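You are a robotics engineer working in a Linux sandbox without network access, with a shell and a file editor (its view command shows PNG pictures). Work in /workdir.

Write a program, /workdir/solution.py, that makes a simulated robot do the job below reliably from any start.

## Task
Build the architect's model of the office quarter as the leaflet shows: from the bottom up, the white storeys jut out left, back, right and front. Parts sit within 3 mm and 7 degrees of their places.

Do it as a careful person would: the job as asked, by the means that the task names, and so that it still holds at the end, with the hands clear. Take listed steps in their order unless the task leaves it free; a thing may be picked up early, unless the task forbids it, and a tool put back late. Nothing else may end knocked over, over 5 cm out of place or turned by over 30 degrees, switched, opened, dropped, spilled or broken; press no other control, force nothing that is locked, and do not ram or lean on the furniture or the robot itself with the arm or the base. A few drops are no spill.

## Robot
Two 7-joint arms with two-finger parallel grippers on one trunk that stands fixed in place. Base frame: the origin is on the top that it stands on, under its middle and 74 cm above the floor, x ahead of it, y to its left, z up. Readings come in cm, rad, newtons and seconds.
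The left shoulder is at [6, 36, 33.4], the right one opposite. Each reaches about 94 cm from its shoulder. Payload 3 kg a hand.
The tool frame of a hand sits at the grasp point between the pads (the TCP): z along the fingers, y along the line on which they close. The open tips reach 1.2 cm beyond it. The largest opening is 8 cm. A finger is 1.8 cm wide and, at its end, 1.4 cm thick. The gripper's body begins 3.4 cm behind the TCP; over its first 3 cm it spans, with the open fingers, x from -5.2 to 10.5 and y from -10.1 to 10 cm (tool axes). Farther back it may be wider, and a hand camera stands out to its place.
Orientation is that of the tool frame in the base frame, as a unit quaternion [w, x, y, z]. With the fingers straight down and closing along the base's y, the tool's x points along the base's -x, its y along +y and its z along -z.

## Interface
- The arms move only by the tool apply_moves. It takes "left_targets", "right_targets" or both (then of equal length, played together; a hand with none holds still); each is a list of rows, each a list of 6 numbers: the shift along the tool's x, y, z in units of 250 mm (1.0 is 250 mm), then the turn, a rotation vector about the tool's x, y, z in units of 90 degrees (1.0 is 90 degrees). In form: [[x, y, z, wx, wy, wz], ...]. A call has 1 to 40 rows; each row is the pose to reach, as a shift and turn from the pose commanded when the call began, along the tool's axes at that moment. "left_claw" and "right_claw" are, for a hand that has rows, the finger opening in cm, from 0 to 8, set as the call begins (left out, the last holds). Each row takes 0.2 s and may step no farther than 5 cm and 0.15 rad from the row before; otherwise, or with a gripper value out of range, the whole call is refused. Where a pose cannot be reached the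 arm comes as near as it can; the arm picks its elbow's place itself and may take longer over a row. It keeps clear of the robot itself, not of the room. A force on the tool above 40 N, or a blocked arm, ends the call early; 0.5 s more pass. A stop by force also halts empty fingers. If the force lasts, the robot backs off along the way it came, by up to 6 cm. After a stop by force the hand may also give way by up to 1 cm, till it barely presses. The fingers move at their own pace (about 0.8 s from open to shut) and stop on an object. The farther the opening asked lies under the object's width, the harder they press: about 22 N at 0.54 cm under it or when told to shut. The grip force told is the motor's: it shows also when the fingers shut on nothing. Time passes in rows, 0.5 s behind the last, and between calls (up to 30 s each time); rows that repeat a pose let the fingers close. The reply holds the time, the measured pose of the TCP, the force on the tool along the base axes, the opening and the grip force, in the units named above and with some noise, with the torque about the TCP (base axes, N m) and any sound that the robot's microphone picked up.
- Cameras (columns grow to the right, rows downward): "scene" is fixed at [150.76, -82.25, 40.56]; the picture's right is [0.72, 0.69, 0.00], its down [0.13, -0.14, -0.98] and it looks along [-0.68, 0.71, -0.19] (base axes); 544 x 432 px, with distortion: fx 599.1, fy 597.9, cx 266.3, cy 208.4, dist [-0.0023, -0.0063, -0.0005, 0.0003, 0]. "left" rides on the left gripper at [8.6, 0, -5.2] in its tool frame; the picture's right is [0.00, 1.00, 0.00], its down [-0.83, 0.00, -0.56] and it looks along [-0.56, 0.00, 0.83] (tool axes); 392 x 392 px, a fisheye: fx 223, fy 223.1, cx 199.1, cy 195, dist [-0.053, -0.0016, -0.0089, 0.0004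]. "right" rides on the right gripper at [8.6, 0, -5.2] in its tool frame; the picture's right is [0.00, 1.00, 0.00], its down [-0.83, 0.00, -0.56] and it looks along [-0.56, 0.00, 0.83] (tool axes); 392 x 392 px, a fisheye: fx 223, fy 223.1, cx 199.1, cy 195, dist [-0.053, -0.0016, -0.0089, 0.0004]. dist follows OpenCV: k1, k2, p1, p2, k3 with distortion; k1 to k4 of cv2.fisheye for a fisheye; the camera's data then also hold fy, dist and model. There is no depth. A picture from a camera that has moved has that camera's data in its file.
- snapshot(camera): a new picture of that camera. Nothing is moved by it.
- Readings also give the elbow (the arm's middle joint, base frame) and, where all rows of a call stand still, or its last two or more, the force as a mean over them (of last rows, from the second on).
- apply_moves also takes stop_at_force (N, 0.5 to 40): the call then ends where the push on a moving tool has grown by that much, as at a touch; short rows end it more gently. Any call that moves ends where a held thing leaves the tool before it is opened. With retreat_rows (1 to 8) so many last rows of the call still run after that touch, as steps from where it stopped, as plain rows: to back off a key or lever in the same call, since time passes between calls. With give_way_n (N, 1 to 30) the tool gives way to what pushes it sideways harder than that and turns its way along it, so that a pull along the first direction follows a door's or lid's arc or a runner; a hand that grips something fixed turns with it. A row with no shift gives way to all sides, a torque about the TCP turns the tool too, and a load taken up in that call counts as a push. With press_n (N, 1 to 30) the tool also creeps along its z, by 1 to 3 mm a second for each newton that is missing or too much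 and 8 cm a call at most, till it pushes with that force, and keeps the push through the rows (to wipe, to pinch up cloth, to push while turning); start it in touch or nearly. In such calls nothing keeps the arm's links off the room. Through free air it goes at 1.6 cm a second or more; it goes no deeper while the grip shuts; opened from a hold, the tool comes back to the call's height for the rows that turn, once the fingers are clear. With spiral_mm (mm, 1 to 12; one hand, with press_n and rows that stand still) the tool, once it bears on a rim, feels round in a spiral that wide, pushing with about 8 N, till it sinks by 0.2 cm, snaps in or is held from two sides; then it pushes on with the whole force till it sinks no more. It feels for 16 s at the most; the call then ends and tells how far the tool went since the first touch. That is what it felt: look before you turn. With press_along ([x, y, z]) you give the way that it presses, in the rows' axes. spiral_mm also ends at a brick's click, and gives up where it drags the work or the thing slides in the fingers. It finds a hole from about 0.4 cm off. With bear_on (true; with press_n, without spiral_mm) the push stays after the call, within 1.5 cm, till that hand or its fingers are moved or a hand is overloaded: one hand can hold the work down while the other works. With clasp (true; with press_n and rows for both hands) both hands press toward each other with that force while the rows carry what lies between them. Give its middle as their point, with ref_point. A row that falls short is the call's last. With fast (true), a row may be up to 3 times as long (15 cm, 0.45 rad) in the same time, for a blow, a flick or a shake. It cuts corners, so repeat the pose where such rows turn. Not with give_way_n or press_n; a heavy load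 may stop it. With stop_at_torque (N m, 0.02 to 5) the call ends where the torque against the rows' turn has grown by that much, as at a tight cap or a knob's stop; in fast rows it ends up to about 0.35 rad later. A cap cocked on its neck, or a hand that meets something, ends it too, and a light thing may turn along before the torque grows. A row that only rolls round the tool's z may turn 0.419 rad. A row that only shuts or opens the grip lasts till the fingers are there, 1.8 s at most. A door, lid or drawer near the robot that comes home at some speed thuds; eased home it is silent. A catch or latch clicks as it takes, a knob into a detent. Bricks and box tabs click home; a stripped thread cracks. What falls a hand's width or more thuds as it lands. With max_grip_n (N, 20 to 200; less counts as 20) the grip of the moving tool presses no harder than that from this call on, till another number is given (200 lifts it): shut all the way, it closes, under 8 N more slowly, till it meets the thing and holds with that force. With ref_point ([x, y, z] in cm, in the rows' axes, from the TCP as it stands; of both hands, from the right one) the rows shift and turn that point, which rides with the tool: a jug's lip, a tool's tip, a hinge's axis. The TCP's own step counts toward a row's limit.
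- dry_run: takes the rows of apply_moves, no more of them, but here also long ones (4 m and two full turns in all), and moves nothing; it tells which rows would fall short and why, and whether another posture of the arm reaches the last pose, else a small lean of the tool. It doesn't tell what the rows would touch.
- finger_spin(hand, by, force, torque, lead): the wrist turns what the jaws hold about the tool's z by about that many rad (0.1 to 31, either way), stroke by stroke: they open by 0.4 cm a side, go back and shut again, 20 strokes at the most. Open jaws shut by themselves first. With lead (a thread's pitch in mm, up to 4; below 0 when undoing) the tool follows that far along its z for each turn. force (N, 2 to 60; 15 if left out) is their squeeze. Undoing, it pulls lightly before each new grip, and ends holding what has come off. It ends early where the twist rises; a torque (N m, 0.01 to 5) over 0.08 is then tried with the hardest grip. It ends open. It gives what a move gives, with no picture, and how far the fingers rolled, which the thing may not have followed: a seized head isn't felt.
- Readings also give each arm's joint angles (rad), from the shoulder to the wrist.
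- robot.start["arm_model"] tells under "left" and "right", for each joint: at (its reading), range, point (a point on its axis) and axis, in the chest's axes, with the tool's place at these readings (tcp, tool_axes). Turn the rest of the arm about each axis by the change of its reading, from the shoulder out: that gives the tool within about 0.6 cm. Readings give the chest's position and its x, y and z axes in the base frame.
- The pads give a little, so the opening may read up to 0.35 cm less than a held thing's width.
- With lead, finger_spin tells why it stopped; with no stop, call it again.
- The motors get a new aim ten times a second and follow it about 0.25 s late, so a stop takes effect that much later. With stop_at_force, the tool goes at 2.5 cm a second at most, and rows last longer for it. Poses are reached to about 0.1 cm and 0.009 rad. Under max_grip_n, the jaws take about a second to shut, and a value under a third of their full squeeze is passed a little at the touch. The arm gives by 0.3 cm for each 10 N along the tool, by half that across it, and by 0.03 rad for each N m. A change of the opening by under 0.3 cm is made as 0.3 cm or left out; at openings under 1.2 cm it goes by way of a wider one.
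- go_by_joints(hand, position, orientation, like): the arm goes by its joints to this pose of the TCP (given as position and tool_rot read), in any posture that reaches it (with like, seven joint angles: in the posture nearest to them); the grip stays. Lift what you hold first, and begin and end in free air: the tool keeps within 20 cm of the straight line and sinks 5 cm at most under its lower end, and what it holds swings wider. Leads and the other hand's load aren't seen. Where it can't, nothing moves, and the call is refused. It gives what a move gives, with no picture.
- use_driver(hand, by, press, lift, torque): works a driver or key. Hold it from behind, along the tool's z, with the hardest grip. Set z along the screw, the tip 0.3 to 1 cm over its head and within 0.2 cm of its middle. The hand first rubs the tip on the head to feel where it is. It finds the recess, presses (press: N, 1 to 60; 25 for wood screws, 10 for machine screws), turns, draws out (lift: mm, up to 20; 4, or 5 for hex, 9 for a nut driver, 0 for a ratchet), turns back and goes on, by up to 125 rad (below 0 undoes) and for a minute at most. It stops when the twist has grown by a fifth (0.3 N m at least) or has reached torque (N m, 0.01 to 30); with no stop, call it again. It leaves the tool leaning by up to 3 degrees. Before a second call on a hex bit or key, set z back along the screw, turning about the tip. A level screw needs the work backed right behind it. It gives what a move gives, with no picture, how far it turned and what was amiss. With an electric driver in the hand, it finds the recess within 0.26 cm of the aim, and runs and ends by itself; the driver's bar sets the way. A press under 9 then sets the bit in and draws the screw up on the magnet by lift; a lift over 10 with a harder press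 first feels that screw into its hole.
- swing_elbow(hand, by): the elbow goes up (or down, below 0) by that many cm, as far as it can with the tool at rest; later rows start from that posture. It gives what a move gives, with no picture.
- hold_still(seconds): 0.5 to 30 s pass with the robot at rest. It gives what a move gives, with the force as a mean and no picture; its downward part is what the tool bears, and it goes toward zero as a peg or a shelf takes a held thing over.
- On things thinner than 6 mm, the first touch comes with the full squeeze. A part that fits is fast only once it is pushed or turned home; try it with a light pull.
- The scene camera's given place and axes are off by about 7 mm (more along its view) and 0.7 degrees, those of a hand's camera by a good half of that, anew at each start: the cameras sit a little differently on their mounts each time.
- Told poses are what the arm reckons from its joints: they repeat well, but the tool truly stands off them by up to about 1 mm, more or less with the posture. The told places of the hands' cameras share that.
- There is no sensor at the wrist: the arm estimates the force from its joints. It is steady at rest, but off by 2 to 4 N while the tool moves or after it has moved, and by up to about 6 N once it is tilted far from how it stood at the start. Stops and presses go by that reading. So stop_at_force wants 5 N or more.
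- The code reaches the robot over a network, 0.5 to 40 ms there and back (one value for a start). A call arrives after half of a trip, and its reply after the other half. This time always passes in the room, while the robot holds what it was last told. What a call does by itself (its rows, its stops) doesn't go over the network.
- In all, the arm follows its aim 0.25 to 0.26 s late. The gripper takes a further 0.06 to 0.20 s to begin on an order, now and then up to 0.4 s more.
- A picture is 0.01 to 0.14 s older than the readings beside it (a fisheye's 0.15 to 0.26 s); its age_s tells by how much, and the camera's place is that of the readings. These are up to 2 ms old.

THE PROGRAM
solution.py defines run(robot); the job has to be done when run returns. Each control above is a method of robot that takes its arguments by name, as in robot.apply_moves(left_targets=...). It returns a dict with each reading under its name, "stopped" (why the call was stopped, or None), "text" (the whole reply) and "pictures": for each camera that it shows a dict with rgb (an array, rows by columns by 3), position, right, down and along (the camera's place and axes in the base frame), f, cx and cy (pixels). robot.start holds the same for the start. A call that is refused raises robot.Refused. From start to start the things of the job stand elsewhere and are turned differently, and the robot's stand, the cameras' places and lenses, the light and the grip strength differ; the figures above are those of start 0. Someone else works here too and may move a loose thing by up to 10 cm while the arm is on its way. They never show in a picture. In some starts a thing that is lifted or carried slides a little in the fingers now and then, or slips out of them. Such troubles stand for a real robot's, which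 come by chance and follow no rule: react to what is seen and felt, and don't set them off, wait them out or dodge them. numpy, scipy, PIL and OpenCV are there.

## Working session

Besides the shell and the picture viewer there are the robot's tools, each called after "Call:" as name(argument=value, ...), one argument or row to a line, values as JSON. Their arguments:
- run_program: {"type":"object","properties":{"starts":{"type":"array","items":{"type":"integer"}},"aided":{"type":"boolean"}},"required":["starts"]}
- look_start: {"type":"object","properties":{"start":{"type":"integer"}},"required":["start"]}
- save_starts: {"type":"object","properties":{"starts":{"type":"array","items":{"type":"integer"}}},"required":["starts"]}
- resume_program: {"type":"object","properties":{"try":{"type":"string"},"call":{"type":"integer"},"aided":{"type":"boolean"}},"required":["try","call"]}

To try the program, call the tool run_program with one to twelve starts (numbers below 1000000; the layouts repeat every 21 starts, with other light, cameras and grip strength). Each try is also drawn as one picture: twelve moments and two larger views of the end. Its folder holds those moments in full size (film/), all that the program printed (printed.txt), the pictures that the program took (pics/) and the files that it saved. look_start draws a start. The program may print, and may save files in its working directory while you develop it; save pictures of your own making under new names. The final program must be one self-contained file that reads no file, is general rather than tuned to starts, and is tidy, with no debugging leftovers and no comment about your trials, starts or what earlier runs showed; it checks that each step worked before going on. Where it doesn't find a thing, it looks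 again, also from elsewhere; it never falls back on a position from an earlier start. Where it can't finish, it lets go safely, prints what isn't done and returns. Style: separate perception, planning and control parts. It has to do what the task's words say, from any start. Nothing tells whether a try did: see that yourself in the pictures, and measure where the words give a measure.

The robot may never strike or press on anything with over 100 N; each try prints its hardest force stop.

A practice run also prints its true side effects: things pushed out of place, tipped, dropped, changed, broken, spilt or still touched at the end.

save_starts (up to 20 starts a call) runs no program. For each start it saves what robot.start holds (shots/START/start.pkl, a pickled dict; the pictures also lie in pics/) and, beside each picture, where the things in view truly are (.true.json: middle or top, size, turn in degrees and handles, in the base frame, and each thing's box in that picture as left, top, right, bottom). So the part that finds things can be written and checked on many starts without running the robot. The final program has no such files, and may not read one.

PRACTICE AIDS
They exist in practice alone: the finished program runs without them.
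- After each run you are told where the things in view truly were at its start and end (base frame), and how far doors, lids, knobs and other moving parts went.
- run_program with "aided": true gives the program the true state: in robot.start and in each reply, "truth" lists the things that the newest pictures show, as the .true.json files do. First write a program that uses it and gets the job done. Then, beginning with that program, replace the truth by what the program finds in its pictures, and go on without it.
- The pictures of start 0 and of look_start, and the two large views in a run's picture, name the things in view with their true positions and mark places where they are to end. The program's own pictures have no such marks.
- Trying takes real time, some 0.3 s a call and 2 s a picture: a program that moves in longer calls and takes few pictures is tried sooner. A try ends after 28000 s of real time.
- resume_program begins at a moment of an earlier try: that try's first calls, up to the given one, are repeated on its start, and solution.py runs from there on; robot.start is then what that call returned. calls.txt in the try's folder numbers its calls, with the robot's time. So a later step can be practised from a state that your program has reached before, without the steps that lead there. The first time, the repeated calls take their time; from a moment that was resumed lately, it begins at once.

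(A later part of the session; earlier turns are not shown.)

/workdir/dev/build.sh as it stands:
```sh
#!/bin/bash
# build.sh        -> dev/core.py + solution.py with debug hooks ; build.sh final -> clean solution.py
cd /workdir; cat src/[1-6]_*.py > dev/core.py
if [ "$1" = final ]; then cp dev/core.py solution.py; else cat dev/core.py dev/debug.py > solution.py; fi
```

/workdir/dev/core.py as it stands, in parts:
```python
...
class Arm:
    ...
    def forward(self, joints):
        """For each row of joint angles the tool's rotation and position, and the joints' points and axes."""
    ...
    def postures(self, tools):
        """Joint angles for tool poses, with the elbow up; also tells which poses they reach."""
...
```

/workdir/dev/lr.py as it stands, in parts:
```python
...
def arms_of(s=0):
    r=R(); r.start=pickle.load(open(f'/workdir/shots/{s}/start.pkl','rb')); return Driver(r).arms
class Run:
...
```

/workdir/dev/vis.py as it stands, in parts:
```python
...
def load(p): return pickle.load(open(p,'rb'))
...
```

```bash
cd /workdir && ls runs/009_start0 | head -20; ls runs/009_start0 | wc -l; cat runs/009_start0/calls.txt | head -30 | cut -c1-200; cat runs/009_start0/log.txt | cut -c1-220 | sed -n 1,400p | tail -n 130
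```

```text
calls.txt
film
film.png
log.txt
pics
printed.txt
solution.py
v000.pkl
v001.pkl
v002.pkl
v003.pkl
v004.pkl
v005.pkl
v006.pkl
v007.pkl
v008.pkl
v009.pkl
v010.pkl
v011.pkl
v012.pkl
99
1 2.1 s apply_moves
2 4.3 s apply_moves
3 9.0 s apply_moves
4 12.4 s apply_moves
5 12.4 s snapshot
6 16.6 s apply_moves
7 22.1 s apply_moves
8 22.1 s snapshot
9 32.5 s apply_moves
10 32.5 s snapshot
11 36.7 s apply_moves
12 36.7 s snapshot
13 43.1 s apply_moves
14 43.1 s snapshot
15 48.9 s apply_moves
16 48.9 s snapshot
17 56.8 s apply_moves
18 61.5 s apply_moves
19 61.5 s snapshot
20 64.7 s apply_moves
21 64.7 s snapshot
22 67.3 s apply_moves
23 67.3 s snapshot
24 70.1 s apply_moves
25 70.1 s snapshot
26 72.7 s apply_moves
27 72.7 s snapshot
28 75.1 s apply_moves
29 75.1 s snapshot
30 81.1 s apply_moves
[2851 c240 p76]   closed True 2.19 20.2
[2907 c243 p77]   held tree score 0.34 moved(tool) [-0.05  0.01 -0.01] [0.21 0.29 0.01] truth d [-0.02  0.02  0.01] tilt 1/0.4 dyaw 0.0
[2907 c243 p77]   plinth True [49.01 12.77  0.93] lean 0.0 yaw 90.0
[2959 c245 p77]    stopped: stopped in row 18 (left hand): the force on the tool changed by as much as was asked; the commanded pose now l
[2959 c245 p77]   feel True left to go [ 0.03  0.07 -0.26] F [-1.2 -0.8  2.2] load [56.41  2.7   1.65] lean 0.4 yaw -29.9
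[2989 c248 p78]   plinth True [49.01 12.76  0.9 ] lean 0.0 yaw 90.0
[2989 c248 p78]   track tree score 0.49 (was 0.64) seen 31 moved [-0.04  0.03  0.01  0.76  0.96 -0.  ] truth d [-0.04 -0.07  0.  ] tilt 0/0.9 dyaw 0.0
[2989 c248 p78]   confirm tree 2 True [0.08 0.92]
[2989 c248 p78] ==== step 8 tree 3
[2996 c248 p78] PLAN tree cost 10.8 seats True 7.2s
      pick left c3.0 tcp [60.31 14.45  2.38] lean 1 yaw -15 w0.5 o2.3 hold [-0.33  0.    0.95]
      drop right c0.9 tcp [52.42  2.76  5.78] lean 0 yaw 30 w2.3 o4.1 hold [-0.    0.    4.18] 
      meet left c3.0 tcp [ 53.5 -12.   15. ] lean 48 yaw -82 w0.5 o2.3 hold [-0.33  0.    0.95] 
      meet right c0.9 tcp [ 54.21 -14.52  16.93] lean 48 yaw 82 w2.3 o4.1 hold [-0.    0.    4.18]
[3035 c250 p79]   track spire score 0.57 (was 0.40) seen 28 moved [ 0.01 -0.07  0.    0.31 -0.72 -0.  ] truth d [ 0.07 -0.19  0.02] tilt 0/1.2 dyaw -0.0
[3035 c250 p79]   track tree score 0.43 (was 0.46) seen 45 moved [-0.01  0.03  0.   -0.04 -0.2   0.4 ] truth far
[3053 c252 p79]   feel False left to go [ 0.    0.01 -0.04] F [-1.2 -1.2  0.9] 
[3054 c253 p80]   track spire score 0.58 (was 0.40) seen 28 moved [ 0.   -0.02  0.    0.33 -0.55 -0.08] truth d [ 0.07 -0.2   0.02] tilt 0/1.8 dyaw 0.0
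[3054 c253 p80]   track tree score 0.39 (was 0.46) seen 89 moved [-0.    0.03  0.    0.05  0.35 -0.33] truth far
[3070 c255 p80]   feel False left to go [ 0.01 -0.07  0.05] F [ 0.5 -0.8 -0.1] 
[3087 c256 p80]   closed True 0.48 22.2
[3147 c259 p81]   held tree score 0.24 moved(tool) [-0.03  0.01 -0.01] [0.01 0.37 0.03] truth far
[3188 c261 p82]   offered [-0.02 -0.02 -0.03  0.11  0.02 -0.06] truth far
[3205 c263 p82]   feel False left to go [ 0.01 -0.03 -0.07] F [ 0.  -0.9  2. ] 
[3207 c264 p83]   offered [-0.02 -0.08 -0.05 -0.15 -0.04 -0.03] truth far
[3222 c266 p83]   feel False left to go [-0.01  0.02  0.02] F [ 1.  -1.2  1.8] 
[3229 c267 p83]   closed True 2.16 19.0
[3253 c269 p83] route left None 3.8s [29.98 42.01 38.4 ]
[3253 c269 p83] TROUBLE the left hand has no clear way back None
[3253 c269 p83] PLAN tree cost 9.5 seats False 0.1s
      pick right c0.0 tcp [ 54.26 -14.55  16.94] lean 49 yaw 82 w2.3 oNone hold [-0.02  0.    4.18]
      drop right c9.5 tcp [41.49 -4.22  5.08] lean 0 yaw 30 w2.3 o4.1 hold [-0.02  0.    4.18]
[3256 c269 p83] route left None 3.5s [29.98 42.01 38.4 ]
[3256 c269 p83] PLAN tree cost 9.5 seats False 0.1s
      pick right c0.0 tcp [ 54.26 -14.55  16.94] lean 49 yaw 82 w2.3 oNone hold [-0.02  0.    4.18]
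      drop right c9.5 tcp [41.49 -4.22  5.08] lean 0 yaw 30 w2.3 o4.1 hold [-0.02  0.    4.18]
[3260 c269 p83] route left None 3.4s [29.98 42.01 38.4 ]
[3260 c269 p83] PLAN tree cost 9.5 seats False 0.1s
      pick right c0.0 tcp [ 54.26 -14.55  16.94] lean 49 yaw 82 w2.3 oNone hold [-0.02  0.    4.18]
      drop right c9.5 tcp [41.49 -4.22  5.08] lean 0 yaw 30 w2.3 o4.1 hold [-0.02  0.    4.18]
[3263 c269 p83] route left None 3.4s [29.98 42.01 38.4 ]
[3263 c269 p83] PLAN tree cost 9.5 seats False 0.1s
      pick right c0.0 tcp [ 54.26 -14.55  16.94] lean 49 yaw 82 w2.3 oNone hold [-0.02  0.    4.18]
      drop right c9.5 tcp [41.49 -4.22  5.08] lean 0 yaw 30 w2.3 o4.1 hold [-0.02  0.    4.18]
[3267 c269 p83] route left None 3.8s [29.98 42.01 38.4 ]
[3267 c269 p83] ==== step 8 tree 3
[3278 c269 p83] PLAN none 2.4s
[3278 c269 p83] PLAN none 10.3s
[3682 c289 p92]    stopped: stopped in row 19 (left hand): the arm was blocked (upper arm on something outside); the commanded pose is now
[3682 c289 p92] TROUBLE the left arm did not get through: stopped in row 19 (left hand): the arm was blocked (upper arm on something outside); the commanded pose is now the measured one [37.22 43.34 34.05]
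[3682 c289 p92] PLAN tree cost 9.5 seats False 0.1s
      pick right c0.0 tcp [ 30.12 -41.91  38.5 ] lean 0 yaw -0 w2.3 oNone hold [-0.02  0.    4.18]
      drop right c9.5 tcp [41.49 -4.22  5.08] lean 0 yaw 30 w2.3 o4.1 hold [-0.02  0.    4.18]
[3696 c290 p92]    stopped: stopped in row 2 (left hand): the arm was blocked (upper arm on something outside); the commanded pose is now 
[3696 c290 p92] PLAN tree cost 9.5 seats False 0.1s
      pick right c0.0 tcp [ 30.13 -41.93  38.48] lean 0 yaw -0 w2.3 oNone hold [-0.02  0.    4.18]
      drop right c9.5 tcp [41.49 -4.22  5.08] lean 0 yaw 30 w2.3 o4.1 hold [-0.02  0.    4.18]
[3702 c291 p92]    stopped: stopped in row 2 (left hand): the arm was blocked (upper arm on something outside); the commanded pose is now 
[3702 c291 p92] PLAN tree cost 9.5 seats False 0.1s
      pick right c0.0 tcp [ 30.12 -41.92  38.5 ] lean 0 yaw -0 w2.3 oNone hold [-0.02  0.    4.18]
      drop right c9.5 tcp [41.49 -4.22  5.08] lean 0 yaw 30 w2.3 o4.1 hold [-0.02  0.    4.18]
[3709 c292 p92]    stopped: stopped in row 2 (left hand): the arm was blocked (upper arm on something outside); the commanded pose is now 
[3709 c292 p92] PLAN tree cost 9.5 seats False 0.1s
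      pick right c0.0 tcp [ 30.12 -41.92  38.49] lean 0 yaw -0 w2.3 oNone hold [-0.02  0.    4.18]
      drop right c9.5 tcp [41.49 -4.22  5.08] lean 0 yaw 30 w2.3 o4.1 hold [-0.02  0.    4.18]
[3715 c293 p92]    stopped: stopped in row 2 (left hand): the arm was blocked (upper arm on something outside); the commanded pose is now 
[3715 c293 p92] ==== step 8 tree 3
[3724 c293 p92] PLAN none 2.0s
[3724 c293 p92] PLAN none 9.2s
[3784 c294 p92]    stopped: stopped in row 3 (left hand): the arm was blocked (upper arm on something outside); the commanded pose is now 
[3784 c294 p92] TROUBLE the left arm did not get through: stopped in row 3 (left hand): the arm was blocked (upper arm on something outside); the commanded pose is now the measured one [36.27 43.42 33.61]
[3784 c294 p92] PLAN tree cost 9.5 seats False 0.1s
      pick right c0.0 tcp [ 30.12 -41.92  38.49] lean 0 yaw -0 w2.3 oNone hold [-0.02  0.    4.18]
      drop right c9.5 tcp [41.49 -4.22  5.08] lean 0 yaw 30 w2.3 o4.1 hold [-0.02  0.    4.18]
[3790 c295 p92]    stopped: stopped in row 2 (left hand): the arm was blocked (upper arm on something outside); the commanded pose is now 
[3790 c295 p92] PLAN tree cost 9.5 seats False 0.1s
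      pick right c0.0 tcp [ 30.12 -41.92  38.49] lean 0 yaw -0 w2.3 oNone hold [-0.02  0.    4.18]
      drop right c9.5 tcp [41.49 -4.22  5.08] lean 0 yaw 30 w2.3 o4.1 hold [-0.02  0.    4.18]
[3794 c296 p92]    stopped: stopped in row 2 (left hand): the arm was blocked (upper arm on something outside); the commanded pose is now 
[3795 c296 p92] PLAN tree cost 9.5 seats False 0.1s
      pick right c0.0 tcp [ 30.12 -41.92  38.49] lean 0 yaw -0 w2.3 oNone hold [-0.02  0.    4.18]
      drop right c9.5 tcp [41.49 -4.22  5.08] lean 0 yaw 30 w2.3 o4.1 hold [-0.02  0.    4.18]
[3800 c297 p92]    stopped: stopped in row 2 (left hand): the arm was blocked (upper arm on something outside); the commanded pose is now 
[3800 c297 p92] PLAN tree cost 9.5 seats False 0.0s
      pick right c0.0 tcp [ 30.12 -41.92  38.49] lean 0 yaw -0 w2.3 oNone hold [-0.02  0.    4.18]
      drop right c9.5 tcp [41.49 -4.22  5.08] lean 0 yaw 30 w2.3 o4.1 hold [-0.02  0.    4.18]
[3806 c298 p92]    stopped: stopped in row 2 (left hand): the arm was blocked (upper arm on something outside); the commanded pose is now 
[3806 c298 p92] ==== step 8 tree 3
[3816 c298 p92] PLAN none 2.6s
[3816 c298 p92] PLAN none 10.1s
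[3877 c299 p92]    stopped: stopped in row 3 (left hand): the arm was blocked (upper arm on something outside); the commanded pose is now 
[3877 c299 p92] TROUBLE the left arm did not get through: stopped in row 3 (left hand): the arm was blocked (upper arm on something outside); the commanded pose is now the measured one [35.55 43.32 33.2 ]
[3877 c299 p92] PLAN tree cost 9.5 seats False 0.1s
      pick right c0.0 tcp [ 30.12 -41.92  38.49] lean 0 yaw -0 w2.3 oNone hold [-0.02  0.    4.18]
      drop right c9.5 tcp [41.49 -4.22  5.08] lean 0 yaw 30 w2.3 o4.1 hold [-0.02  0.    4.18]
[3883 c300 p92]    stopped: stopped in row 3 (left hand): the arm was blocked (upper arm on something outside); the commanded pose is now 
[3883 c300 p92] PLAN tree cost 9.5 seats False 0.1s
      pick right c0.0 tcp [ 30.12 -41.91  38.49] lean 0 yaw -0 w2.3 oNone hold [-0.02  0.    4.18]
      drop right c9.5 tcp [41.49 -4.22  5.08] lean 0 yaw 30 w2.3 o4.1 hold [-0.02  0.    4.18]
[3889 c301 p92]    stopped: stopped in row 2 (left hand): the arm was blocked (upper arm on something outside); the commanded pose is now 
[3889 c301 p92] PLAN tree cost 9.5 seats False 0.1s
      pick right c0.0 tcp [ 30.12 -41.92  38.49] lean 0 yaw -0 w2.3 oNone hold [-0.02  0.    4.18]
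      drop right c9.5 tcp [41.49 -4.22  5.08] lean 0 yaw 30 w2.3 o4.1 hold [-0.02  0.    4.18]
[3895 c302 p92]    stopped: stopped in row 2 (left hand): the arm was blocked (upper arm on something outside); the commanded pose is now 
[3895 c302 p92] PLAN tree cost 9.5 seats False 0.1s
      pick right c0.0 tcp [ 30.12 -41.92  38.49] lean 0 yaw -0 w2.3 oNone hold [-0.02  0.    4.18]
      drop right c9.5 tcp [41.49 -4.22  5.08] lean 0 yaw 30 w2.3 o4.1 hold [-0.02  0.    4.18]
[3900 c303 p92]    stopped: stopped in row 2 (left hand): the arm was blocked (upper arm on something outside); the commanded pose is now 
[3900 c303 p92] ==== step 8 tree 3
[3910 c303 p92] PLAN none 2.2s
[3910 c303 p92] PLAN none 9.5s
[3910 c303 p92] TROUBLE the job ends None
[3910 c303 p92] PLAN tree cost 9.5 seats False 0.1s
      pick right c0.0 tcp [ 30.12 -41.92  38.49] lean 0 yaw -0 w2.3 oNone hold [-0.02  0.    4.18]
      drop right c9.5 tcp [41.49 -4.22  5.08] lean 0 yaw 30 w2.3 o4.1 hold [-0.02  0.    4.18]
[3964 c304 p92]    stopped: stopped in row 2 (left hand): the arm was blocked (upper arm on something outside); the commanded pose is now 
[3964 c304 p92] PLAN tree cost 9.5 seats False 0.1s
      pick right c0.0 tcp [ 30.12 -41.92  38.49] lean 0 yaw -0 w2.3 oNone hold [-0.02  0.    4.18]
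      drop right c9.5 tcp [41.49 -4.22  5.08] lean 0 yaw 30 w2.3 o4.1 hold [-0.02  0.    4.18]
[3969 c305 p92]    stopped: stopped in row 2 (left hand): the arm was blocked (upper arm on something outside); the commanded pose is now 
[3969 c305 p92] PLAN tree cost 9.5 seats False 0.1s
      pick right c0.0 tcp [ 30.12 -41.92  38.49] lean 0 yaw -0 w2.3 oNone hold [-0.02  0.    4.18]
      drop right c9.5 tcp [41.49 -4.22  5.08] lean 0 yaw 30 w2.3 o4.1 hold [-0.02  0.    4.18]
[3975 c306 p92]    stopped: stopped in row 2 (left hand): the arm was blocked (upper arm on something outside); the commanded pose is now 
[3975 c306 p92] PLAN tree cost 9.5 seats False 0.1s
      pick right c0.0 tcp [ 30.12 -41.92  38.49] lean 0 yaw -0 w2.3 oNone hold [-0.02  0.    4.18]
      drop right c9.5 tcp [41.49 -4.22  5.08] lean 0 yaw 30 w2.3 o4.1 hold [-0.02  0.    4.18]
[3980 c307 p92]    stopped: stopped in row 2 (left hand): the arm was blocked (upper arm on something outside); the commanded pose is now 
[3986 c308 p92]    stopped: stopped in row 2 (left hand): the arm was blocked (upper arm on something outside); the commanded pose is now 
[3986 c308 p92] end
```

```bash
cd /workdir && bash dev/build.sh && cat > dev/t_drift.py <<'E'
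from lr import *
for d in ('009_start0','009_start1'):
    r=Run(d); arms={a.side:a for a in arms_of()}
    print(d)
    for n,p in enumerate(r.P):
        if n%3: continue
        a=arms[p['side']]; q=p['joints']; el=a.forward(q[None])[2][0,3]
        qq,ok=a.postures(p['tool'][None]); el2=a.forward(qq)[2][0,3]
        print(n,p['side'][0],p['tool'][:3,3].round(0),q.round(2),'elbow',el.round(0),'model',qq[0,:3].round(2),el2.round(0))
print(arms['left'].limits.T)
E
cd dev && python3 t_drift.py; sed -n 1,2000p ../runs/009_start0/calls.txt | awk 'NR%20==0'
```

```text
009_start0
0 l [54. 20. 34.] [0.05 0.1  0.24 1.88 0.09 1.53 0.27] elbow [17. 33. 64.] model [0.26 0.1  0.02] [17. 33. 64.]
3 r [48. 12. 17.] [ 0.45  0.6   0.42  1.67 -0.06  1.09  0.85] elbow [ 26. -22.  55.] model [0.76 0.56 0.06] [ 23. -19.  56.]
6 r [71. -6. 15.] [0.13 0.91 0.32 1.19 0.12 1.29 0.77] elbow [ 35. -29.  47.] model [0.27 0.88 0.11] [ 34. -27.  47.]
9 r [ 45. -20.  15.] [-0.03  0.13  0.38  2.4   0.1   1.    0.28] elbow [ 18. -33.  64.] model [0.3  0.12 0.04] [ 17. -32.  64.]
12 l [49. 12. 17.] [-0.09  0.12  0.56  2.44  0.33  0.55  1.59] elbow [17. 33. 64.] model [0.35 0.1  0.13] [16. 31. 64.]
15 l [50. 12. 17.] [-0.42  0.14  0.88  2.48 -0.62  0.44 -1.96] elbow [17. 34. 64.] model [ 0.61  0.08 -0.12] [15. 31. 64.]
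18 l [71. 12. 15.] [ 0.06  1.    0.45  1.03 -0.22  1.54  0.44] elbow [36. 30. 44.] model [0.3  0.95 0.03] [35. 27. 45.]
21 l [44. 28. 15.] [-0.35  0.08  0.54  2.48  0.04  0.99  0.16] elbow [16. 35. 64.] model [0.16 0.07 0.02] [16. 34. 64.]
24 l [71. 44. 15.] [-0.34  0.82  0.32  1.31 -0.26  1.45  0.02] elbow [34. 43. 49.] model [-0.1   0.79 -0.01] [34. 39. 50.]
27 l [ 36. -16.  10.] [ 0.11  0.84  1.03  1.98 -1.1   0.94 -2.51] elbow [31. 26. 51.] model [ 1.14  0.48 -0.08] [16. 16. 58.]
30 r [69.  3. 10.] [ 0.33  0.85  0.3   1.45 -0.38  0.78 -1.24] elbow [ 33. -24.  48.] model [ 0.58  0.82 -0.02] [ 30. -20.  49.]
33 l [70. 10. 11.] [ 0.3   0.64  0.16  1.8  -1.07  0.65 -2.13] elbow [30. 27. 54.] model [ 0.78  0.67 -0.38] [26. 20. 54.]
36 l [ 37. -19.  11.] [ 0.4   0.7   0.73  1.9  -0.82  0.81 -2.65] elbow [27. 21. 54.] model [ 1.14  0.54 -0.07] [16. 15. 56.]
39 l [67.  7. 12.] [ 0.11  0.65  0.4   1.8  -0.9   0.68 -2.77] elbow [31. 30. 54.] model [ 0.67  0.61 -0.21] [26. 22. 55.]
42 l [43. 20.  6.] [ 0.12  0.26  0.24  2.68 -0.28  0.23 -0.94] elbow [21. 32. 62.] model [ 0.42  0.25 -0.01] [20. 30. 62.]
45 l [43. 20.  8.] [ 0.06  0.15  0.32  2.7  -0.16  0.3  -1.04] elbow [18. 33. 63.] model [0.42 0.14 0.  ] [18. 31. 64.]
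48 l [43. 17. 10.] [ 0.12  0.12  0.33  2.67 -0.12  0.36 -1.02] elbow [17. 32. 64.] model [ 0.47  0.11 -0.  ] [16. 31. 64.]
51 l [55. 21.  6.] [ 0.21  0.4   0.09  2.35 -0.08  0.39  0.11] elbow [25. 31. 59.] model [0.31 0.4  0.  ] [25. 30. 59.]
54 l [67. 12. 15.] [ 0.23  0.74  0.26  1.43 -0.37  1.34 -1.13] elbow [32. 28. 51.] model [ 0.47  0.73 -0.05] [30. 24. 52.]
57 l [69. 12. 14.] [0.25 0.86 0.   1.24 0.39 1.47 1.4 ] elbow [34. 29. 48.] model [0.17 0.86 0.11] [35. 30. 48.]
60 l [55. 22. 13.] [-0.37  0.28  0.59  2.36  0.19  0.58 -1.8 ] elbow [22. 37. 62.] model [0.08 0.23 0.15] [21. 34. 62.]
63 l [54. 11. 11.] [ 0.06  0.44  0.48  2.12 -0.59  0.85 -0.61] elbow [26. 31. 59.] model [ 0.64  0.39 -0.11] [22. 25. 59.]
66 l [30. 37. 23.] [-0.3  -0.64  0.37  2.88  0.06  1.25  0.05] elbow [-5. 29. 63.] model [ 0.03 -0.59  0.01] [-5. 36. 64.]
69 l [70. 12.  7.] [-0.04  0.84  0.47  1.61 -0.48  0.82  0.32] elbow [35. 33. 49.] model [0.36 0.77 0.  ] [32. 26. 50.]
72 l [49. 20.  7.] [-0.23  0.34  0.51  2.51 -0.49  0.36  0.45] elbow [24. 36. 61.] model [ 0.37  0.29 -0.  ] [22. 30. 61.]
75 l [ 55. -25.   7.] [ 0.62  1.21  0.53  0.92 -0.56  1.14  0.19] elbow [30. 14. 38.] model [ 0.89  1.14 -0.  ] [26. 11. 39.]
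78 l [60. 14.  9.] [-0.11  0.53  0.48  2.09 -0.42  0.6   0.41] elbow [29. 35. 57.] model [ 0.38  0.47 -0.  ] [26. 28. 58.]
81 r [ 56. -19.  22.] [ 0.27  0.24 -0.2   2.14  0.92  1.25 -1.89] elbow [ 21. -33.  62.] model [-0.11  0.24  0.2 ] [ 22. -36.  62.]
84 l [58. 19. 15.] [-0.46  0.61  0.82  1.9  -0.32  1.21  0.52] elbow [29. 41. 56.] model [0.25 0.45 0.03] [26. 31. 58.]
87 l [58. 35. 15.] [-0.7   0.52  0.77  1.99 -0.35  1.2   0.27] elbow [26. 45. 58.] model [0.01 0.38 0.  ] [25. 36. 60.]
90 l [57. 49. 15.] [-0.85  0.48  0.74  2.03 -0.69  1.18 -0.18] elbow [23. 47. 59.] model [-0.06  0.36 -0.11] [25. 38. 60.]
009_start1
0 l [54. 20. 34.] [0.1  0.1  0.18 1.88 0.09 1.53 0.27] elbow [17. 33. 64.] model [0.26 0.1  0.02] [17. 33. 64.]
3 r [49. 13. 17.] [ 0.44  0.63  0.45  1.64 -0.09  1.1   0.89] elbow [ 27. -22.  55.] model [0.76 0.58 0.06] [ 23. -19.  55.]
6 r [71. -5. 15.] [0.14 0.91 0.33 1.2  0.12 1.27 0.79] elbow [ 35. -29.  47.] model [0.27 0.89 0.11] [ 34. -27.  47.]
9 r [ 44. -19.  15.] [-0.03  0.13  0.39  2.4   0.1   0.99  0.3 ] elbow [ 18. -33.  64.] model [0.32 0.13 0.04] [ 17. -32.  64.]
12 l [49. 12. 17.] [-0.04  0.1   0.5   2.45  0.36  0.55  1.55] elbow [17. 32. 64.] model [0.33 0.09 0.13] [16. 31. 64.]
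15 l [50. 13. 17.] [-0.3   0.1   0.75  2.51 -0.57  0.41 -2.02] elbow [16. 33. 64.] model [ 0.59  0.07 -0.13] [15. 31. 64.]
18 l [71. 13. 15.] [ 0.1   0.98  0.38  1.04 -0.17  1.54  0.4 ] elbow [36. 30. 45.] model [0.29 0.94 0.03] [35. 27. 45.]
21 l [44. 29. 15.] [-0.29  0.07  0.45  2.48  0.04  0.99  0.14] elbow [16. 35. 64.] model [0.15 0.07 0.02] [16. 34. 64.]
24 l [71. 45. 15.] [-0.3   0.82  0.26  1.29 -0.22  1.46 -0.01] elbow [34. 42. 49.] model [-0.11  0.8  -0.01] [34. 39. 49.]
27 l [64.  4. 11.] [0.29 0.81 0.22 1.44 0.02 1.23 1.73] elbow [33. 26. 49.] model [0.42 0.8  0.05] [32. 24. 50.]
30 l [43. 20. 11.] [-0.31  0.06  0.71  2.71 -0.08  0.39 -1.1 ] elbow [15. 33. 65.] model [0.41 0.05 0.01] [15. 32. 65.]
33 l [43. 20. 13.] [-0.33 -0.03  0.76  2.72  0.05  0.44 -1.19] elbow [13. 32. 65.] model [ 0.42 -0.02  0.  ] [13. 33. 65.]
36 l [43. 20. 15.] [-0.31 -0.1   0.75  2.71  0.16  0.51 -1.28] elbow [10. 31. 65.] model [ 0.41 -0.08  0.  ] [11. 34. 66.]
39 l [54. 21. 11.] [-0.18  0.31  0.46  2.36 -0.27  0.52  0.23] elbow [23. 35. 61.] model [0.31 0.27 0.  ] [22. 31. 62.]
42 l [60.  9. 15.] [ 0.02  0.53  0.54  1.88 -0.52  1.01 -0.15] elbow [28. 31. 57.] model [ 0.57  0.46 -0.07] [24. 25. 58.]
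45 l [71. 11.  9.] [-0.    0.8   0.43  1.6  -0.32  0.82  0.28] elbow [34. 33. 50.] model [0.33 0.74 0.03] [32. 27. 51.]
48 l [44. 33. 10.] [-0.71  0.13  0.72  2.61  0.04  0.69  0.57] elbow [17. 39. 64.] model [-0.01  0.1   0.05] [17. 36. 64.]
51 l [48. 25. 15.] [-0.55  0.23  0.85  2.35 -0.33  1.03  0.7 ] elbow [20. 37. 63.] model [ 0.33  0.15 -0.03] [18. 32. 63.]
54 l [38. 41. 15.] [-0.44 -0.12  0.24  2.72  0.21  0.91 -0.54] elbow [10. 36. 66.] model [-0.23 -0.12  0.02] [10. 37. 66.]
57 l [47. 35. 10.] [-0.59  0.32  0.52  2.36  0.07  1.    0.49] elbow [22. 42. 61.] model [-0.12  0.28  0.06] [23. 37. 61.]
60 l [70. 27. 11.] [-0.38  0.7   0.57  1.8  -0.5   0.79  0.22] elbow [31. 41. 53.] model [0.14 0.6  0.  ] [30. 33. 55.]
63 l [49. 20.  7.] [-0.34  0.37  0.61  2.5  -0.59  0.39  0.53] elbow [24. 38. 60.] model [ 0.37  0.29 -0.  ] [22. 30. 61.]
66 l [44. 19. 15.] [-0.51  0.18  0.87  2.41  0.    0.98  0.37] elbow [19. 36. 64.] model [0.32 0.12 0.04] [17. 32. 64.]
69 l [71. 35. 15.] [-0.39  0.84  0.56  1.35 -0.38  1.46  0.22] elbow [34. 43. 49.] model [0.01 0.76 0.  ] [34. 36. 51.]
72 l [43. 49. 15.] [-0.81  0.04  0.57  2.54 -0.46  0.89 -0.34] elbow [15. 39. 65.] model [-0.13  0.03 -0.1 ] [15. 38. 65.]
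75 l [45. 44. 14.] [-0.68  0.18  0.6   2.4  -0.45  1.13 -1.04] elbow [18. 40. 63.] model [-0.01  0.15 -0.07] [19. 37. 63.]
78 l [45. 44. 14.] [-0.87  0.21  0.61  2.36  0.04  1.15  1.02] elbow [18. 43. 63.] model [-0.29  0.18  0.03] [19. 40. 63.]
81 l [70.  7. 15.] [-0.13  0.97  0.7   1.28 -0.19  1.26  0.92] elbow [36. 35. 46.] model [0.25 0.84 0.11] [34. 28. 48.]
84 l [44. 21. 15.] [-0.68  0.18  1.    2.44 -0.03  0.98  0.36] elbow [18. 37. 64.] model [0.29 0.1  0.04] [17. 33. 64.]
87 l [71. 37. 15.] [-0.46  0.87  0.63  1.35 -0.43  1.48  0.22] elbow [34. 44. 49.] model [-0.02  0.76 -0.  ] [34. 37. 51.]
90 l [39. 38. 15.] [-0.88 -0.18  0.94  2.71 -0.07  0.87  0.24] elbow [11. 31. 65.] model [ 0.06 -0.11 -0.04] [11. 36. 66.]
93 l [58. 12. 15.] [-0.36  0.7   0.86  1.81 -0.36  1.24  0.65] elbow [31. 39. 54.] model [0.34 0.5  0.05] [27. 28. 57.]
96 l [58. 28. 15.] [-0.65  0.56  0.84  1.98 -0.36  1.2   0.4 ] elbow [27. 44. 57.] model [0.12 0.39 0.02] [26. 34. 59.]
99 l [58. 44. 15.] [-0.87  0.55  0.79  1.96 -0.43  1.23  0.16] elbow [24. 49. 57.] model [-0.13  0.39 -0.02] [26. 39. 59.]
102 l [37. 46. 15.] [-1.04 -0.15  0.71  2.7   0.22  0.94 -0.69] elbow [11. 35. 66.] model [-0.37 -0.11  0.01] [10. 38. 66.]
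[[-2.862 -1.728 -2.862  0.105 -2.862 -0.576 -3.648]
 [ 2.862  1.728  2.862  3.037  2.862  3.124  2.077]]
20 64.7 s apply_moves
40 116.1 s apply_moves
60 163.3 s apply_moves
80 271.1 s apply_moves
100 337.5 s apply_moves
120 377.6 s apply_moves
140 434.2 s apply_moves
160 475.6 s snapshot
180 526.7 s apply_moves
200 585.4 s apply_moves
220 618.2 s snapshot
240 652.1 s apply_moves
260 704.4 s apply_moves
280 769.8 s snapshot
300 817.6 s apply_moves
```

```bash
cd /workdir && grep -rhoa "the commanded pose now l[^\"]\{0,260\}" runs/0*/*.txt | sed 's/[0-9.]\+/N/g' | sort | uniq -c | sort -rn | head -8; cat dev/exp1.py | head -90; head -c 2500 runs/010_start0/printed.txt
```

```text
     12 the commanded pose now l
      7 the commanded pose now li

import pickle, time, traceback
np.set_printoptions(precision=2, suppress=True, linewidth=200)
def run(robot):
    L = open('log.txt', 'w'); t0 = time.time()
    def log(*a): L.write('[%d] ' % (time.time() - t0) + ' '.join(str(x) for x in a) + '\n'); L.flush()
    class Spy:
        start = robot.start; Refused = robot.Refused
        def __getattr__(s, k):
            def f(**kw):
                r = getattr(robot, k)(**kw)
                if k != 'snapshot': s.last = r
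                return r
            return f
    R = Spy(); D = Driver(R); left, right = D.arms
    T = robot.start['truth']
    def tr(name, T=None): return [t for t in (T or robot.start['truth']) if name in t['name']][0]
    def snap(arm, name):
        r = robot.snapshot(camera=arm.side); pickle.dump(dict(pic=r['pictures'][arm.side], truth=r['truth'], tool=arm.tool, opening=arm.opening, side=arm.side), open(name + '.pkl', 'wb')); return r['truth']
    def down(p, yaw): return pose(p, turn(EZ, yaw) @ POINTING_DOWN)
    def goto(arm, t, o=None, z=16):
        a, b = raised(arm.tool, max(0, z - arm.tool[2, 3])), raised(t, max(0, z - t[2, 3]))
        D.travel(arm, leg(arm.tool, a) + leg(a, b) + leg(b, t), o)
    def F(arm): return np.array(R.last[arm.side + '_ft_force'])
    def pegtests(arm, hole, tip):
        """tip: TCP z when the peg touches the top"""
        yaw = tool_yaw(arm.tool[:3, :3])
        goto(arm, down((*hole, tip + 0.4), yaw), z=12)
        for off in ((0.25, 0), (0, 0.25)):
            D.glide(arm, down((*np.add(hole, off), tip + 0.3), yaw), 0.4)
            r = D.feel(arm, down((*np.add(hole, off), tip - 0.6), yaw), 0.15); log('touch', r, arm.tool[:3, 3])
            rep = R.apply_moves(**{arm.side + '_targets': [[0] * 6] * 2}, press_n=10, spiral_mm=4); D.read(rep)
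            log('spiral', off, arm.tool[:3, 3], F(arm), rep['time_s'], rep['stopped'], rep['text'][:400].replace('\n', ' | '))
            snap(arm, 'spiral%d' % (off[1] > 0))
            if arm.tool[2, 3] < tip - 0.5: found = arm.tool[:2, 3].copy()
            D.glide(arm, down((*arm.tool[:2, 3], tip + 0.4), yaw), 0.3)
        snap(arm, 'after')
        try: hole = found
        except NameError: pass
        for off in ((0, 0), (0.1, 0), (-0.1, 0), (0, 0.1), (0, -0.1), (0.17, 0), (-0.17, 0), (0, 0.17), (0, -0.17)):
            g = down((*np.add(hole, off), tip + 0.15), yaw)
            D.glide(arm, g, 0.4); a = arm.tool[:3, 3] - (*hole, tip)
            r = D.feel(arm, raised(g, -0.9), 0.15); b = arm.tool[:3, 3] - (*hole, tip); c = None
            if r:
                r2 = D.feel(arm, raised(arm.tool, -0.9), 0.1, 18); c = (r2, arm.tool[:3, 3] - (*hole, tip), F(arm))
            log('poke', off, 'from', a, r, b, c)
            D.glide(arm, down((*arm.tool[:2, 3], tip + 0.3), yaw), 0.3)
        snap(arm, 'end')
    try:
        key = round(robot.start['left_position'][0], 2)
        P = tr('plinth'); P = pose((*P['centre'][:2], 0.9), turn(EZ, P['yaw']))
        if key == 50.94:
            c = tr('tree')['centre']; goto(right, down((c[0], c[1], 3.78), 10), 4.1); D.close_on(right, 2.3)
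            pegtests(right, transform(P, (*TREE_SITES[1], 0))[:2], 2.7 + 3.78)
        elif key == 48.95:
            c = tr('spire')['centre']; goto(right, down((c[0], c[1], 0.9 + 2.5), 90), 2.6); D.close_on(right, 1.4); log('closed', right.opening)
            goto(right, down((50, 0, 14), 10))
            pegtests(right, transform(P, (*TREE_SITES[1], 0))[:2], 2.7 + 2.5)
        elif key == 50.81:
            arm = left
            def st(n): log(n, arm.tool[:3, 3], arm.joints, np.array(R.last['left_elbow']), R.last['time_s'], R.last['stopped'])
            goto(right, down((50, -42, 30), 0)); goto(arm, down((50, 42, 30), 0)); st('park')
            goto(arm, down((49, 12, 20), -170)); st('plinth')
            D.read(R.swing_elbow(hand='left', by=20)); st('swung'); log(R.last['text'][:300])
            goto(arm, down((70, 45, 20), 0)); st('far')
            D.read(R.swing_elbow(hand='left', by=20)); st('swung')
            goto(arm, down((45, 15, 20), -90)); st('near')
            q = np.roll(Rotation.from_matrix(arm.tool[:3, :3]).as_quat(), 1)
            like = arm.postures(arm.tool[None])[0][0]; log('like', like)
            D.read(R.go_by_joints(hand='left', position=arm.tool[:3, 3].tolist(), orientation=q.tolist(), like=like.tolist())); st('byjoints'); log(R.last['text'][:300])
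            g = down((65, 40, 22), 60); like = arm.postures(g[None])[0][0]; log('like', like)
            D.read(R.go_by_joints(hand='left', position=g[:3, 3].tolist(), orientation=np.roll(Rotation.from_matrix(g[:3, :3]).as_quat(), 1).tolist(), like=like.tolist())); st('byjoints far'); log(R.last['text'][:300])
            rng = np.random.default_rng(0)
            for k in range(5):
                g = down((50 + 8 * rng.normal(), 20 + 5 * rng.normal(), 18), 60 * rng.normal())
                D.travel(arm, leg(arm.tool, g)); e = [arm.tool[:3, 3] - g[:3, 3]]
                for dz in (-0.9, -0.2, 0, 0, -0.5):
                    g = raised(g, dz); D.glide(arm, g, 0.3); e.append(arm.tool[:3, 3] - g[:3, 3])
                log('err', *e)
            for k in range(3):
                D.read(R.hold_still(seconds=0.5)); log('still', arm.tool[:3, 3])
        else:
            t = tr('tree'); c = np.array(t['centre']); log(t); arm = right if c[1] < 12 else left
            goto(arm, down((c[0] - 3, c[1], 16), 0)); TT = snap(arm, 'look'); t = tr('tree', TT); c = np.array(t['centre']); log(t)
            v = D.picture(arm); vs = [v]
            for dx, dy in ((4, 4), (4, -4), (-6, 0)):
                goto(arm, down((c[0] + dx, c[1] + dy, 14), 0), z=14); vs.append(D.picture(arm))
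            log('views'); sol = [Solid.box((30, -30, 0), (69.5, 50, 0.9))]
            for kind, ang, w, at, setback in (('end', 90, 5.0, 2.5, 0.2), ('oblique', 35, 2.45, 3.5, 0.2), ('top', 0, 2.15, 3.45, 1.3)):
                r = examine(TREE, c, vs, sol); ax = r.frame[:3, 2]; log(kind, r.score, r.frame[:3, 3], ax)
```

```bash
cd /workdir && grep -rha "commanded pose" runs/00[2-7]*/printed.txt runs/010*/log.txt | cut -c1-420 | head -8; grep -a "spiral\|poke\|err \|byjoints" runs/010_start0/log.txt runs/010_start2/log.txt | cut -c1-330 | head -30; python3 - <<'E'
import pickle
s=pickle.load(open('/workdir/shots/0/start.pkl','rb')); print([k for k in s])
E
```

```text
stopped in row 10 (right hand): the force on the tool passed its limit at 47 N (the readings are from after the stop) (hand on the other arm); the commanded pose is now the measured one [55.1, 2.84, 27.97] [57.37, 11.48, 33.37]
[152] spiral (0.25, 0) [56.39  2.82  5.11] [ 0.5 -0.8  0.7] 27.6 stopped in row 2 (right hand): it sank and bears again, or is held from two sides; the commanded pose is now the measured one time_s: 27.6 | left_position: [50.94, 41.8, 28.14] | left_tool_rot: [0.0, 0.0, 1.0, 0.0] | left_ft_force: [0.2, 0.3, -0.2] | left_mean force: [0.12, 0.08, -0.1] | left_moment: [-0.01, 0.03, 0.01] | left_opening: 8.0 | left_grasp_
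[218] spiral (0, 0.25) [56.36  2.7   5.1 ] [-0.1 -1.5  0.9] 37.3 stopped in row 2 (right hand): it sank and bears again, or is held from two sides; the commanded pose is now the measured one time_s: 37.3 | left_position: [50.94, 41.8, 28.13] | left_tool_rot: [0.0, 0.0, 1.0, 0.0] | left_ft_force: [0.3, 0.2, -0.1] | left_mean force: [0.17, 0.11, -0.08] | left_moment: [0.01, 0.03, 0.01] | left_opening: 8.0 | left_grasp_
[286] spiral (0, 0.25) [57.14  3.17  4.16] [0.6 0.7 0.4] 47.0 stopped in row 2 (right hand): it sank and bears again, or is held from two sides; the commanded pose is now the measured one time_s: 47.0 | left_position: [48.95, 32.87, 25.85] | left_tool_rot: [0.0, 0.0, 1.0, 0.0] | left_ft_force: [0.1, 0.0, 0.1] | left_mean force: [0.12, 0.04, 0.06] | left_moment: [-0.02, 0.01, 0.01] | left_opening: 8.0 | left_grasp_for
runs/010_start0/log.txt:[152] spiral (0.25, 0) [56.39  2.82  5.11] [ 0.5 -0.8  0.7] 27.6 stopped in row 2 (right hand): it sank and bears again, or is held from two sides; the commanded pose is now the measured one time_s: 27.6 | left_position: [50.94, 41.8, 28.14] | left_tool_rot: [0.0, 0.0, 1.0, 0.0] | left_ft_force: [0.2, 0.3
runs/010_start0/log.txt:[218] spiral (0, 0.25) [56.36  2.7   5.1 ] [-0.1 -1.5  0.9] 37.3 stopped in row 2 (right hand): it sank and bears again, or is held from two sides; the commanded pose is now the measured one time_s: 37.3 | left_position: [50.94, 41.8, 28.13] | left_tool_rot: [0.0, 0.0, 1.0, 0.0] | left_ft_force: [0.3, 0.2
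runs/010_start0/log.txt:[248] poke (0, 0) from [-0.04  0.    0.19] False [ 0.09 -0.01 -0.79] None
runs/010_start0/log.txt:[288] poke (0.1, 0) from [ 0.05 -0.04  0.12] True [ 0.08  0.05 -0.45] (False, array([ 0.07,  0.09, -1.35]), array([ 0.7, -0.6,  0.4]))
runs/010_start0/log.txt:[323] poke (-0.1, 0) from [-0.08 -0.02  0.17] False [-0.04  0.01 -0.71] None
runs/010_start0/log.txt:[376] poke (0, 0.1) from [0.04 0.09 0.13] True [ 0.    0.08 -0.44] (True, array([ 0.04,  0.05, -0.5 ]), array([ 0.4, -0.2,  0.9]))
runs/010_start0/log.txt:[408] poke (0, -0.1) from [ 0.   -0.08  0.18] False [ 0.01 -0.07 -0.72] None
runs/010_start0/log.txt:[459] poke (0.17, 0) from [0.19 0.   0.13] True [ 0.21  0.08 -0.25] (True, array([ 0.26,  0.11, -0.26]), array([ 0. , -0.4,  1.1]))
runs/010_start0/log.txt:[504] poke (-0.17, 0) from [-0.18  0.02  0.15] True [-0.06 -0.09 -0.47] (False, array([-0.07, -0.1 , -1.33]), array([-0.2, -0.4,  1.5]))
runs/010_start0/log.txt:[562] poke (0, 0.17) from [0.01 0.13 0.1 ] True [ 0.04  0.2  -0.25] (True, array([ 0.14,  0.26, -0.26]), array([ 0.2, -0.3,  0.2]))
runs/010_start0/log.txt:[588] poke (0, -0.17) from [ 0.01 -0.17  0.14] False [ 0.03 -0.15 -0.71] None
runs/010_start2/log.txt:[67] byjoints [45.01 14.95 20.  ] [ 0.48 -0.09  0.02  2.56  0.    0.68 -1.07] [10.6  33.52 65.6 ] 32.6 None
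runs/010_start2/log.txt:[73] byjoints far [65.03 39.99 21.96] [-0.05  0.26 -0.02  2.04  0.01  0.84  0.97] [22.   36.91 61.89] 36.0 None
runs/010_start2/log.txt:[94] err [-0.03  0.05  0.12] [ 0.   -0.04  0.  ] [-0.01 -0.05 -0.01] [-0.05  0.05 -0.  ] [ 0.01 -0.07 -0.  ] [-0.02  0.05  0.01]
runs/010_start2/log.txt:[109] err [ 0.03  0.07 -0.11] [ 0.01 -0.06  0.07] [-0.02  0.06  0.03] [ 0.06 -0.05 -0.03] [-0.06 -0.08 -0.03] [0.01 0.08 0.04]
runs/010_start2/log.txt:[129] err [-0.05 -0.02  0.03] [-0.    0.03  0.03] [ 0.03  0.05 -0.06] [-0.04 -0.09  0.04] [-0.    0.06 -0.07] [ 0.08 -0.02  0.07]
runs/010_start2/log.txt:[145] err [-0.08 -0.07 -0.07] [-0.01 -0.    0.01] [ 0.06  0.02 -0.05] [-0.01 -0.02  0.04] [-0.01 -0.02  0.04] [-0.02  0.02 -0.  ]
runs/010_start2/log.txt:[165] err [ 0.1   0.06 -0.06] [-0.03 -0.03  0.  ] [-0.01 -0.04  0.01] [-0.05  0.07  0.02] [ 0.01 -0.04 -0.  ] [ 0.   -0.02 -0.  ]
['stopped', 'text', 'time_s', 'left_position', 'left_tool_rot', 'left_ft_force', 'left_moment', 'left_opening', 'left_grasp_force', 'left_joint angles', 'left_elbow', 'right_position', 'right_tool_rot', 'right_ft_force', 'right_moment', 'right_opening', 'right_grasp_force', 'right_joint angles', 'right_elbow', 'chest position', 'chest axes', 'pictures', 'arm_model']
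```

```bash
cd /workdir && grep -a -n "find\|look_closer\|^      0\.\|calibr\|layout\|scan" runs/009_start10/log.txt | cut -c1-150 | head -60; awk '/=== start 10/,/=== start 11/' layouts.txt | grep storey
```

```text
1:[52 c8 p2] scan plinth 0.40 [47.69  9.26  0.86] lean 0.0 yaw -3.3 3.6s
2:[54 c8 p2] scan board 0.31 [53.63 12.55 -0.  ] lean 0.0 yaw 89.5 1.7s
3:[55 c8 p2] scan leaflet 0.47 [29.11  7.77  0.65] lean 29.8 yaw 86.3 1.0s
4:[276 c57 p25] calibrated [47.57  9.21  0.84] lean 0.0 yaw -3.1 [array([-0.03, -0.46, -0.21, -0.38, -0.  , -0.21]), array([-0.01,  0.39, -0.5 ,  0.24
5:[276 c57 p25] layout [53.58 12.46 -0.01] lean 0.1 yaw 89.7 [28.88  7.63  0.66] lean 29.9 yaw 86.5
6:[279 c57 p25] find wing floor 2.2s 
7:      0.53 [57.52 43.39  0.9 ] lean 0.0 yaw 85.7 truth d [-0.08 -0.01 -0.05] tilt 0/0.0 dyaw -0.3 
8:      0.50 [66.21 41.26  0.9 ] lean 0.0 yaw 19.1 truth d [-0.09 -0.04 -0.05] tilt 0/0.0 dyaw 0.1
9:[280 c57 p25] find solar roof 1.1s 
10:      0.69 [47.33 45.83  0.91] lean 0.0 yaw 17.1 truth d [-0.07 -0.07 -0.04] tilt 0/0.0 dyaw 0.1
11:[281 c57 p25] find dome 1.0s 
12:      0.77 [51.65 27.91  0.9 ] lean 0.0 yaw -123.9 truth d [-0.05  0.01 -0.  ] tilt 0/0.0 dyaw -0.0
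13:[282 c57 p25] find footbridge 1.5s 
14:      0.48 [39.17 30.19  0.9 ] lean 0.0 yaw 135.3 truth d [-0.03 -0.01 -0.05] tilt 0/0.0 dyaw -0.7
15:[285 c57 p25] find tower top 2.6s 
16:      0.43 [ 36.58 -10.89   0.66] lean 16.0 yaw 51.0 truth d [-0.05  0.02  0.01] tilt 16/16.0 dyaw 2.0
17:[358 c64 p28] look_closer 
18:      0.45 [ 36.56 -10.88   0.61] lean 15.5 yaw 50.6 truth d [-0.06  0.02 -0.03] tilt 16/15.5 dyaw 1.6
19:[359 c64 p28] find roof garden 1.4s 
20:      0.58 [48.67 -7.07  0.91] lean 0.0 yaw 81.6 truth d [-0.03 -0.07 -0.04] tilt 0/0.0 dyaw -0.4
21:[364 c64 p28] find tree 5.1s 
22:      0.63 [71.86  6.    1.95] lean 88.3 yaw -102.7 truth far 
23:      0.60 [66.25 -2.12  1.94] lean 88.2 yaw 131.8 truth d [-0.09 -0.06  0.02] tilt 90/88.2 dyaw 0.0 
24:      0.59 [70.31 18.32 -0.  ] lean 0.0 yaw -72.3 truth far 
25:      0.52 [65.56 23.17  3.53] lean 113.3 yaw 91.2 truth far
26:[365 c64 p28] find lobby block 1.1s 
27:      0.53 [69.37 -7.47  0.9 ] lean 0.0 yaw 64.9 truth d [-0.03 -0.07 -0.05] tilt 0/0.0 dyaw -0.1
28:[366 c64 p28] find round hall 1.2s 
29:      0.60 [65.17 32.35  0.9 ] lean 0.0 yaw -2.3 truth d [-0.03 -0.05 -0.05] tilt 0/0.0 dyaw -0.0
30:[383 c64 p28] find storey 16.8s 
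31:      0.49 [ 49.22 -19.55   0.91] lean 0.0 yaw 92.7 truth d [-0.04 -0.05 -0.04] tilt 0/0.0 dyaw -0.3 
32:      0.47 [58.67 -8.71  0.9 ] lean 0.0 yaw 95.8 truth d [-0.06 -0.02 -0.05] tilt 0/0.0 dyaw -0.2 
33:      0.28 [ 58.02 -17.08   1.74] lean 21.6 yaw -89.0 truth d [-0.02  0.08  0.74] tilt 0/21.6 dyaw 1.0
   jutting storey [65.5, -18.3, 2.5] [7.6, 5.0, 3.1] 90.0 0 [0.9, 4.0] 
   jutting storey [57.5, -18.4, 2.5] [7.6, 5.0, 3.1] -90.0 0 [0.9, 4.0] 
   jutting storey [58.6, -7.4, 2.5] [7.6, 5.0, 3.1] 96.0 0 [0.9, 4.0] 
   jutting storey [49.2, -18.2, 2.5] [7.6, 5.0, 3.1] 93.0 0 [0.9, 4.0] 
```

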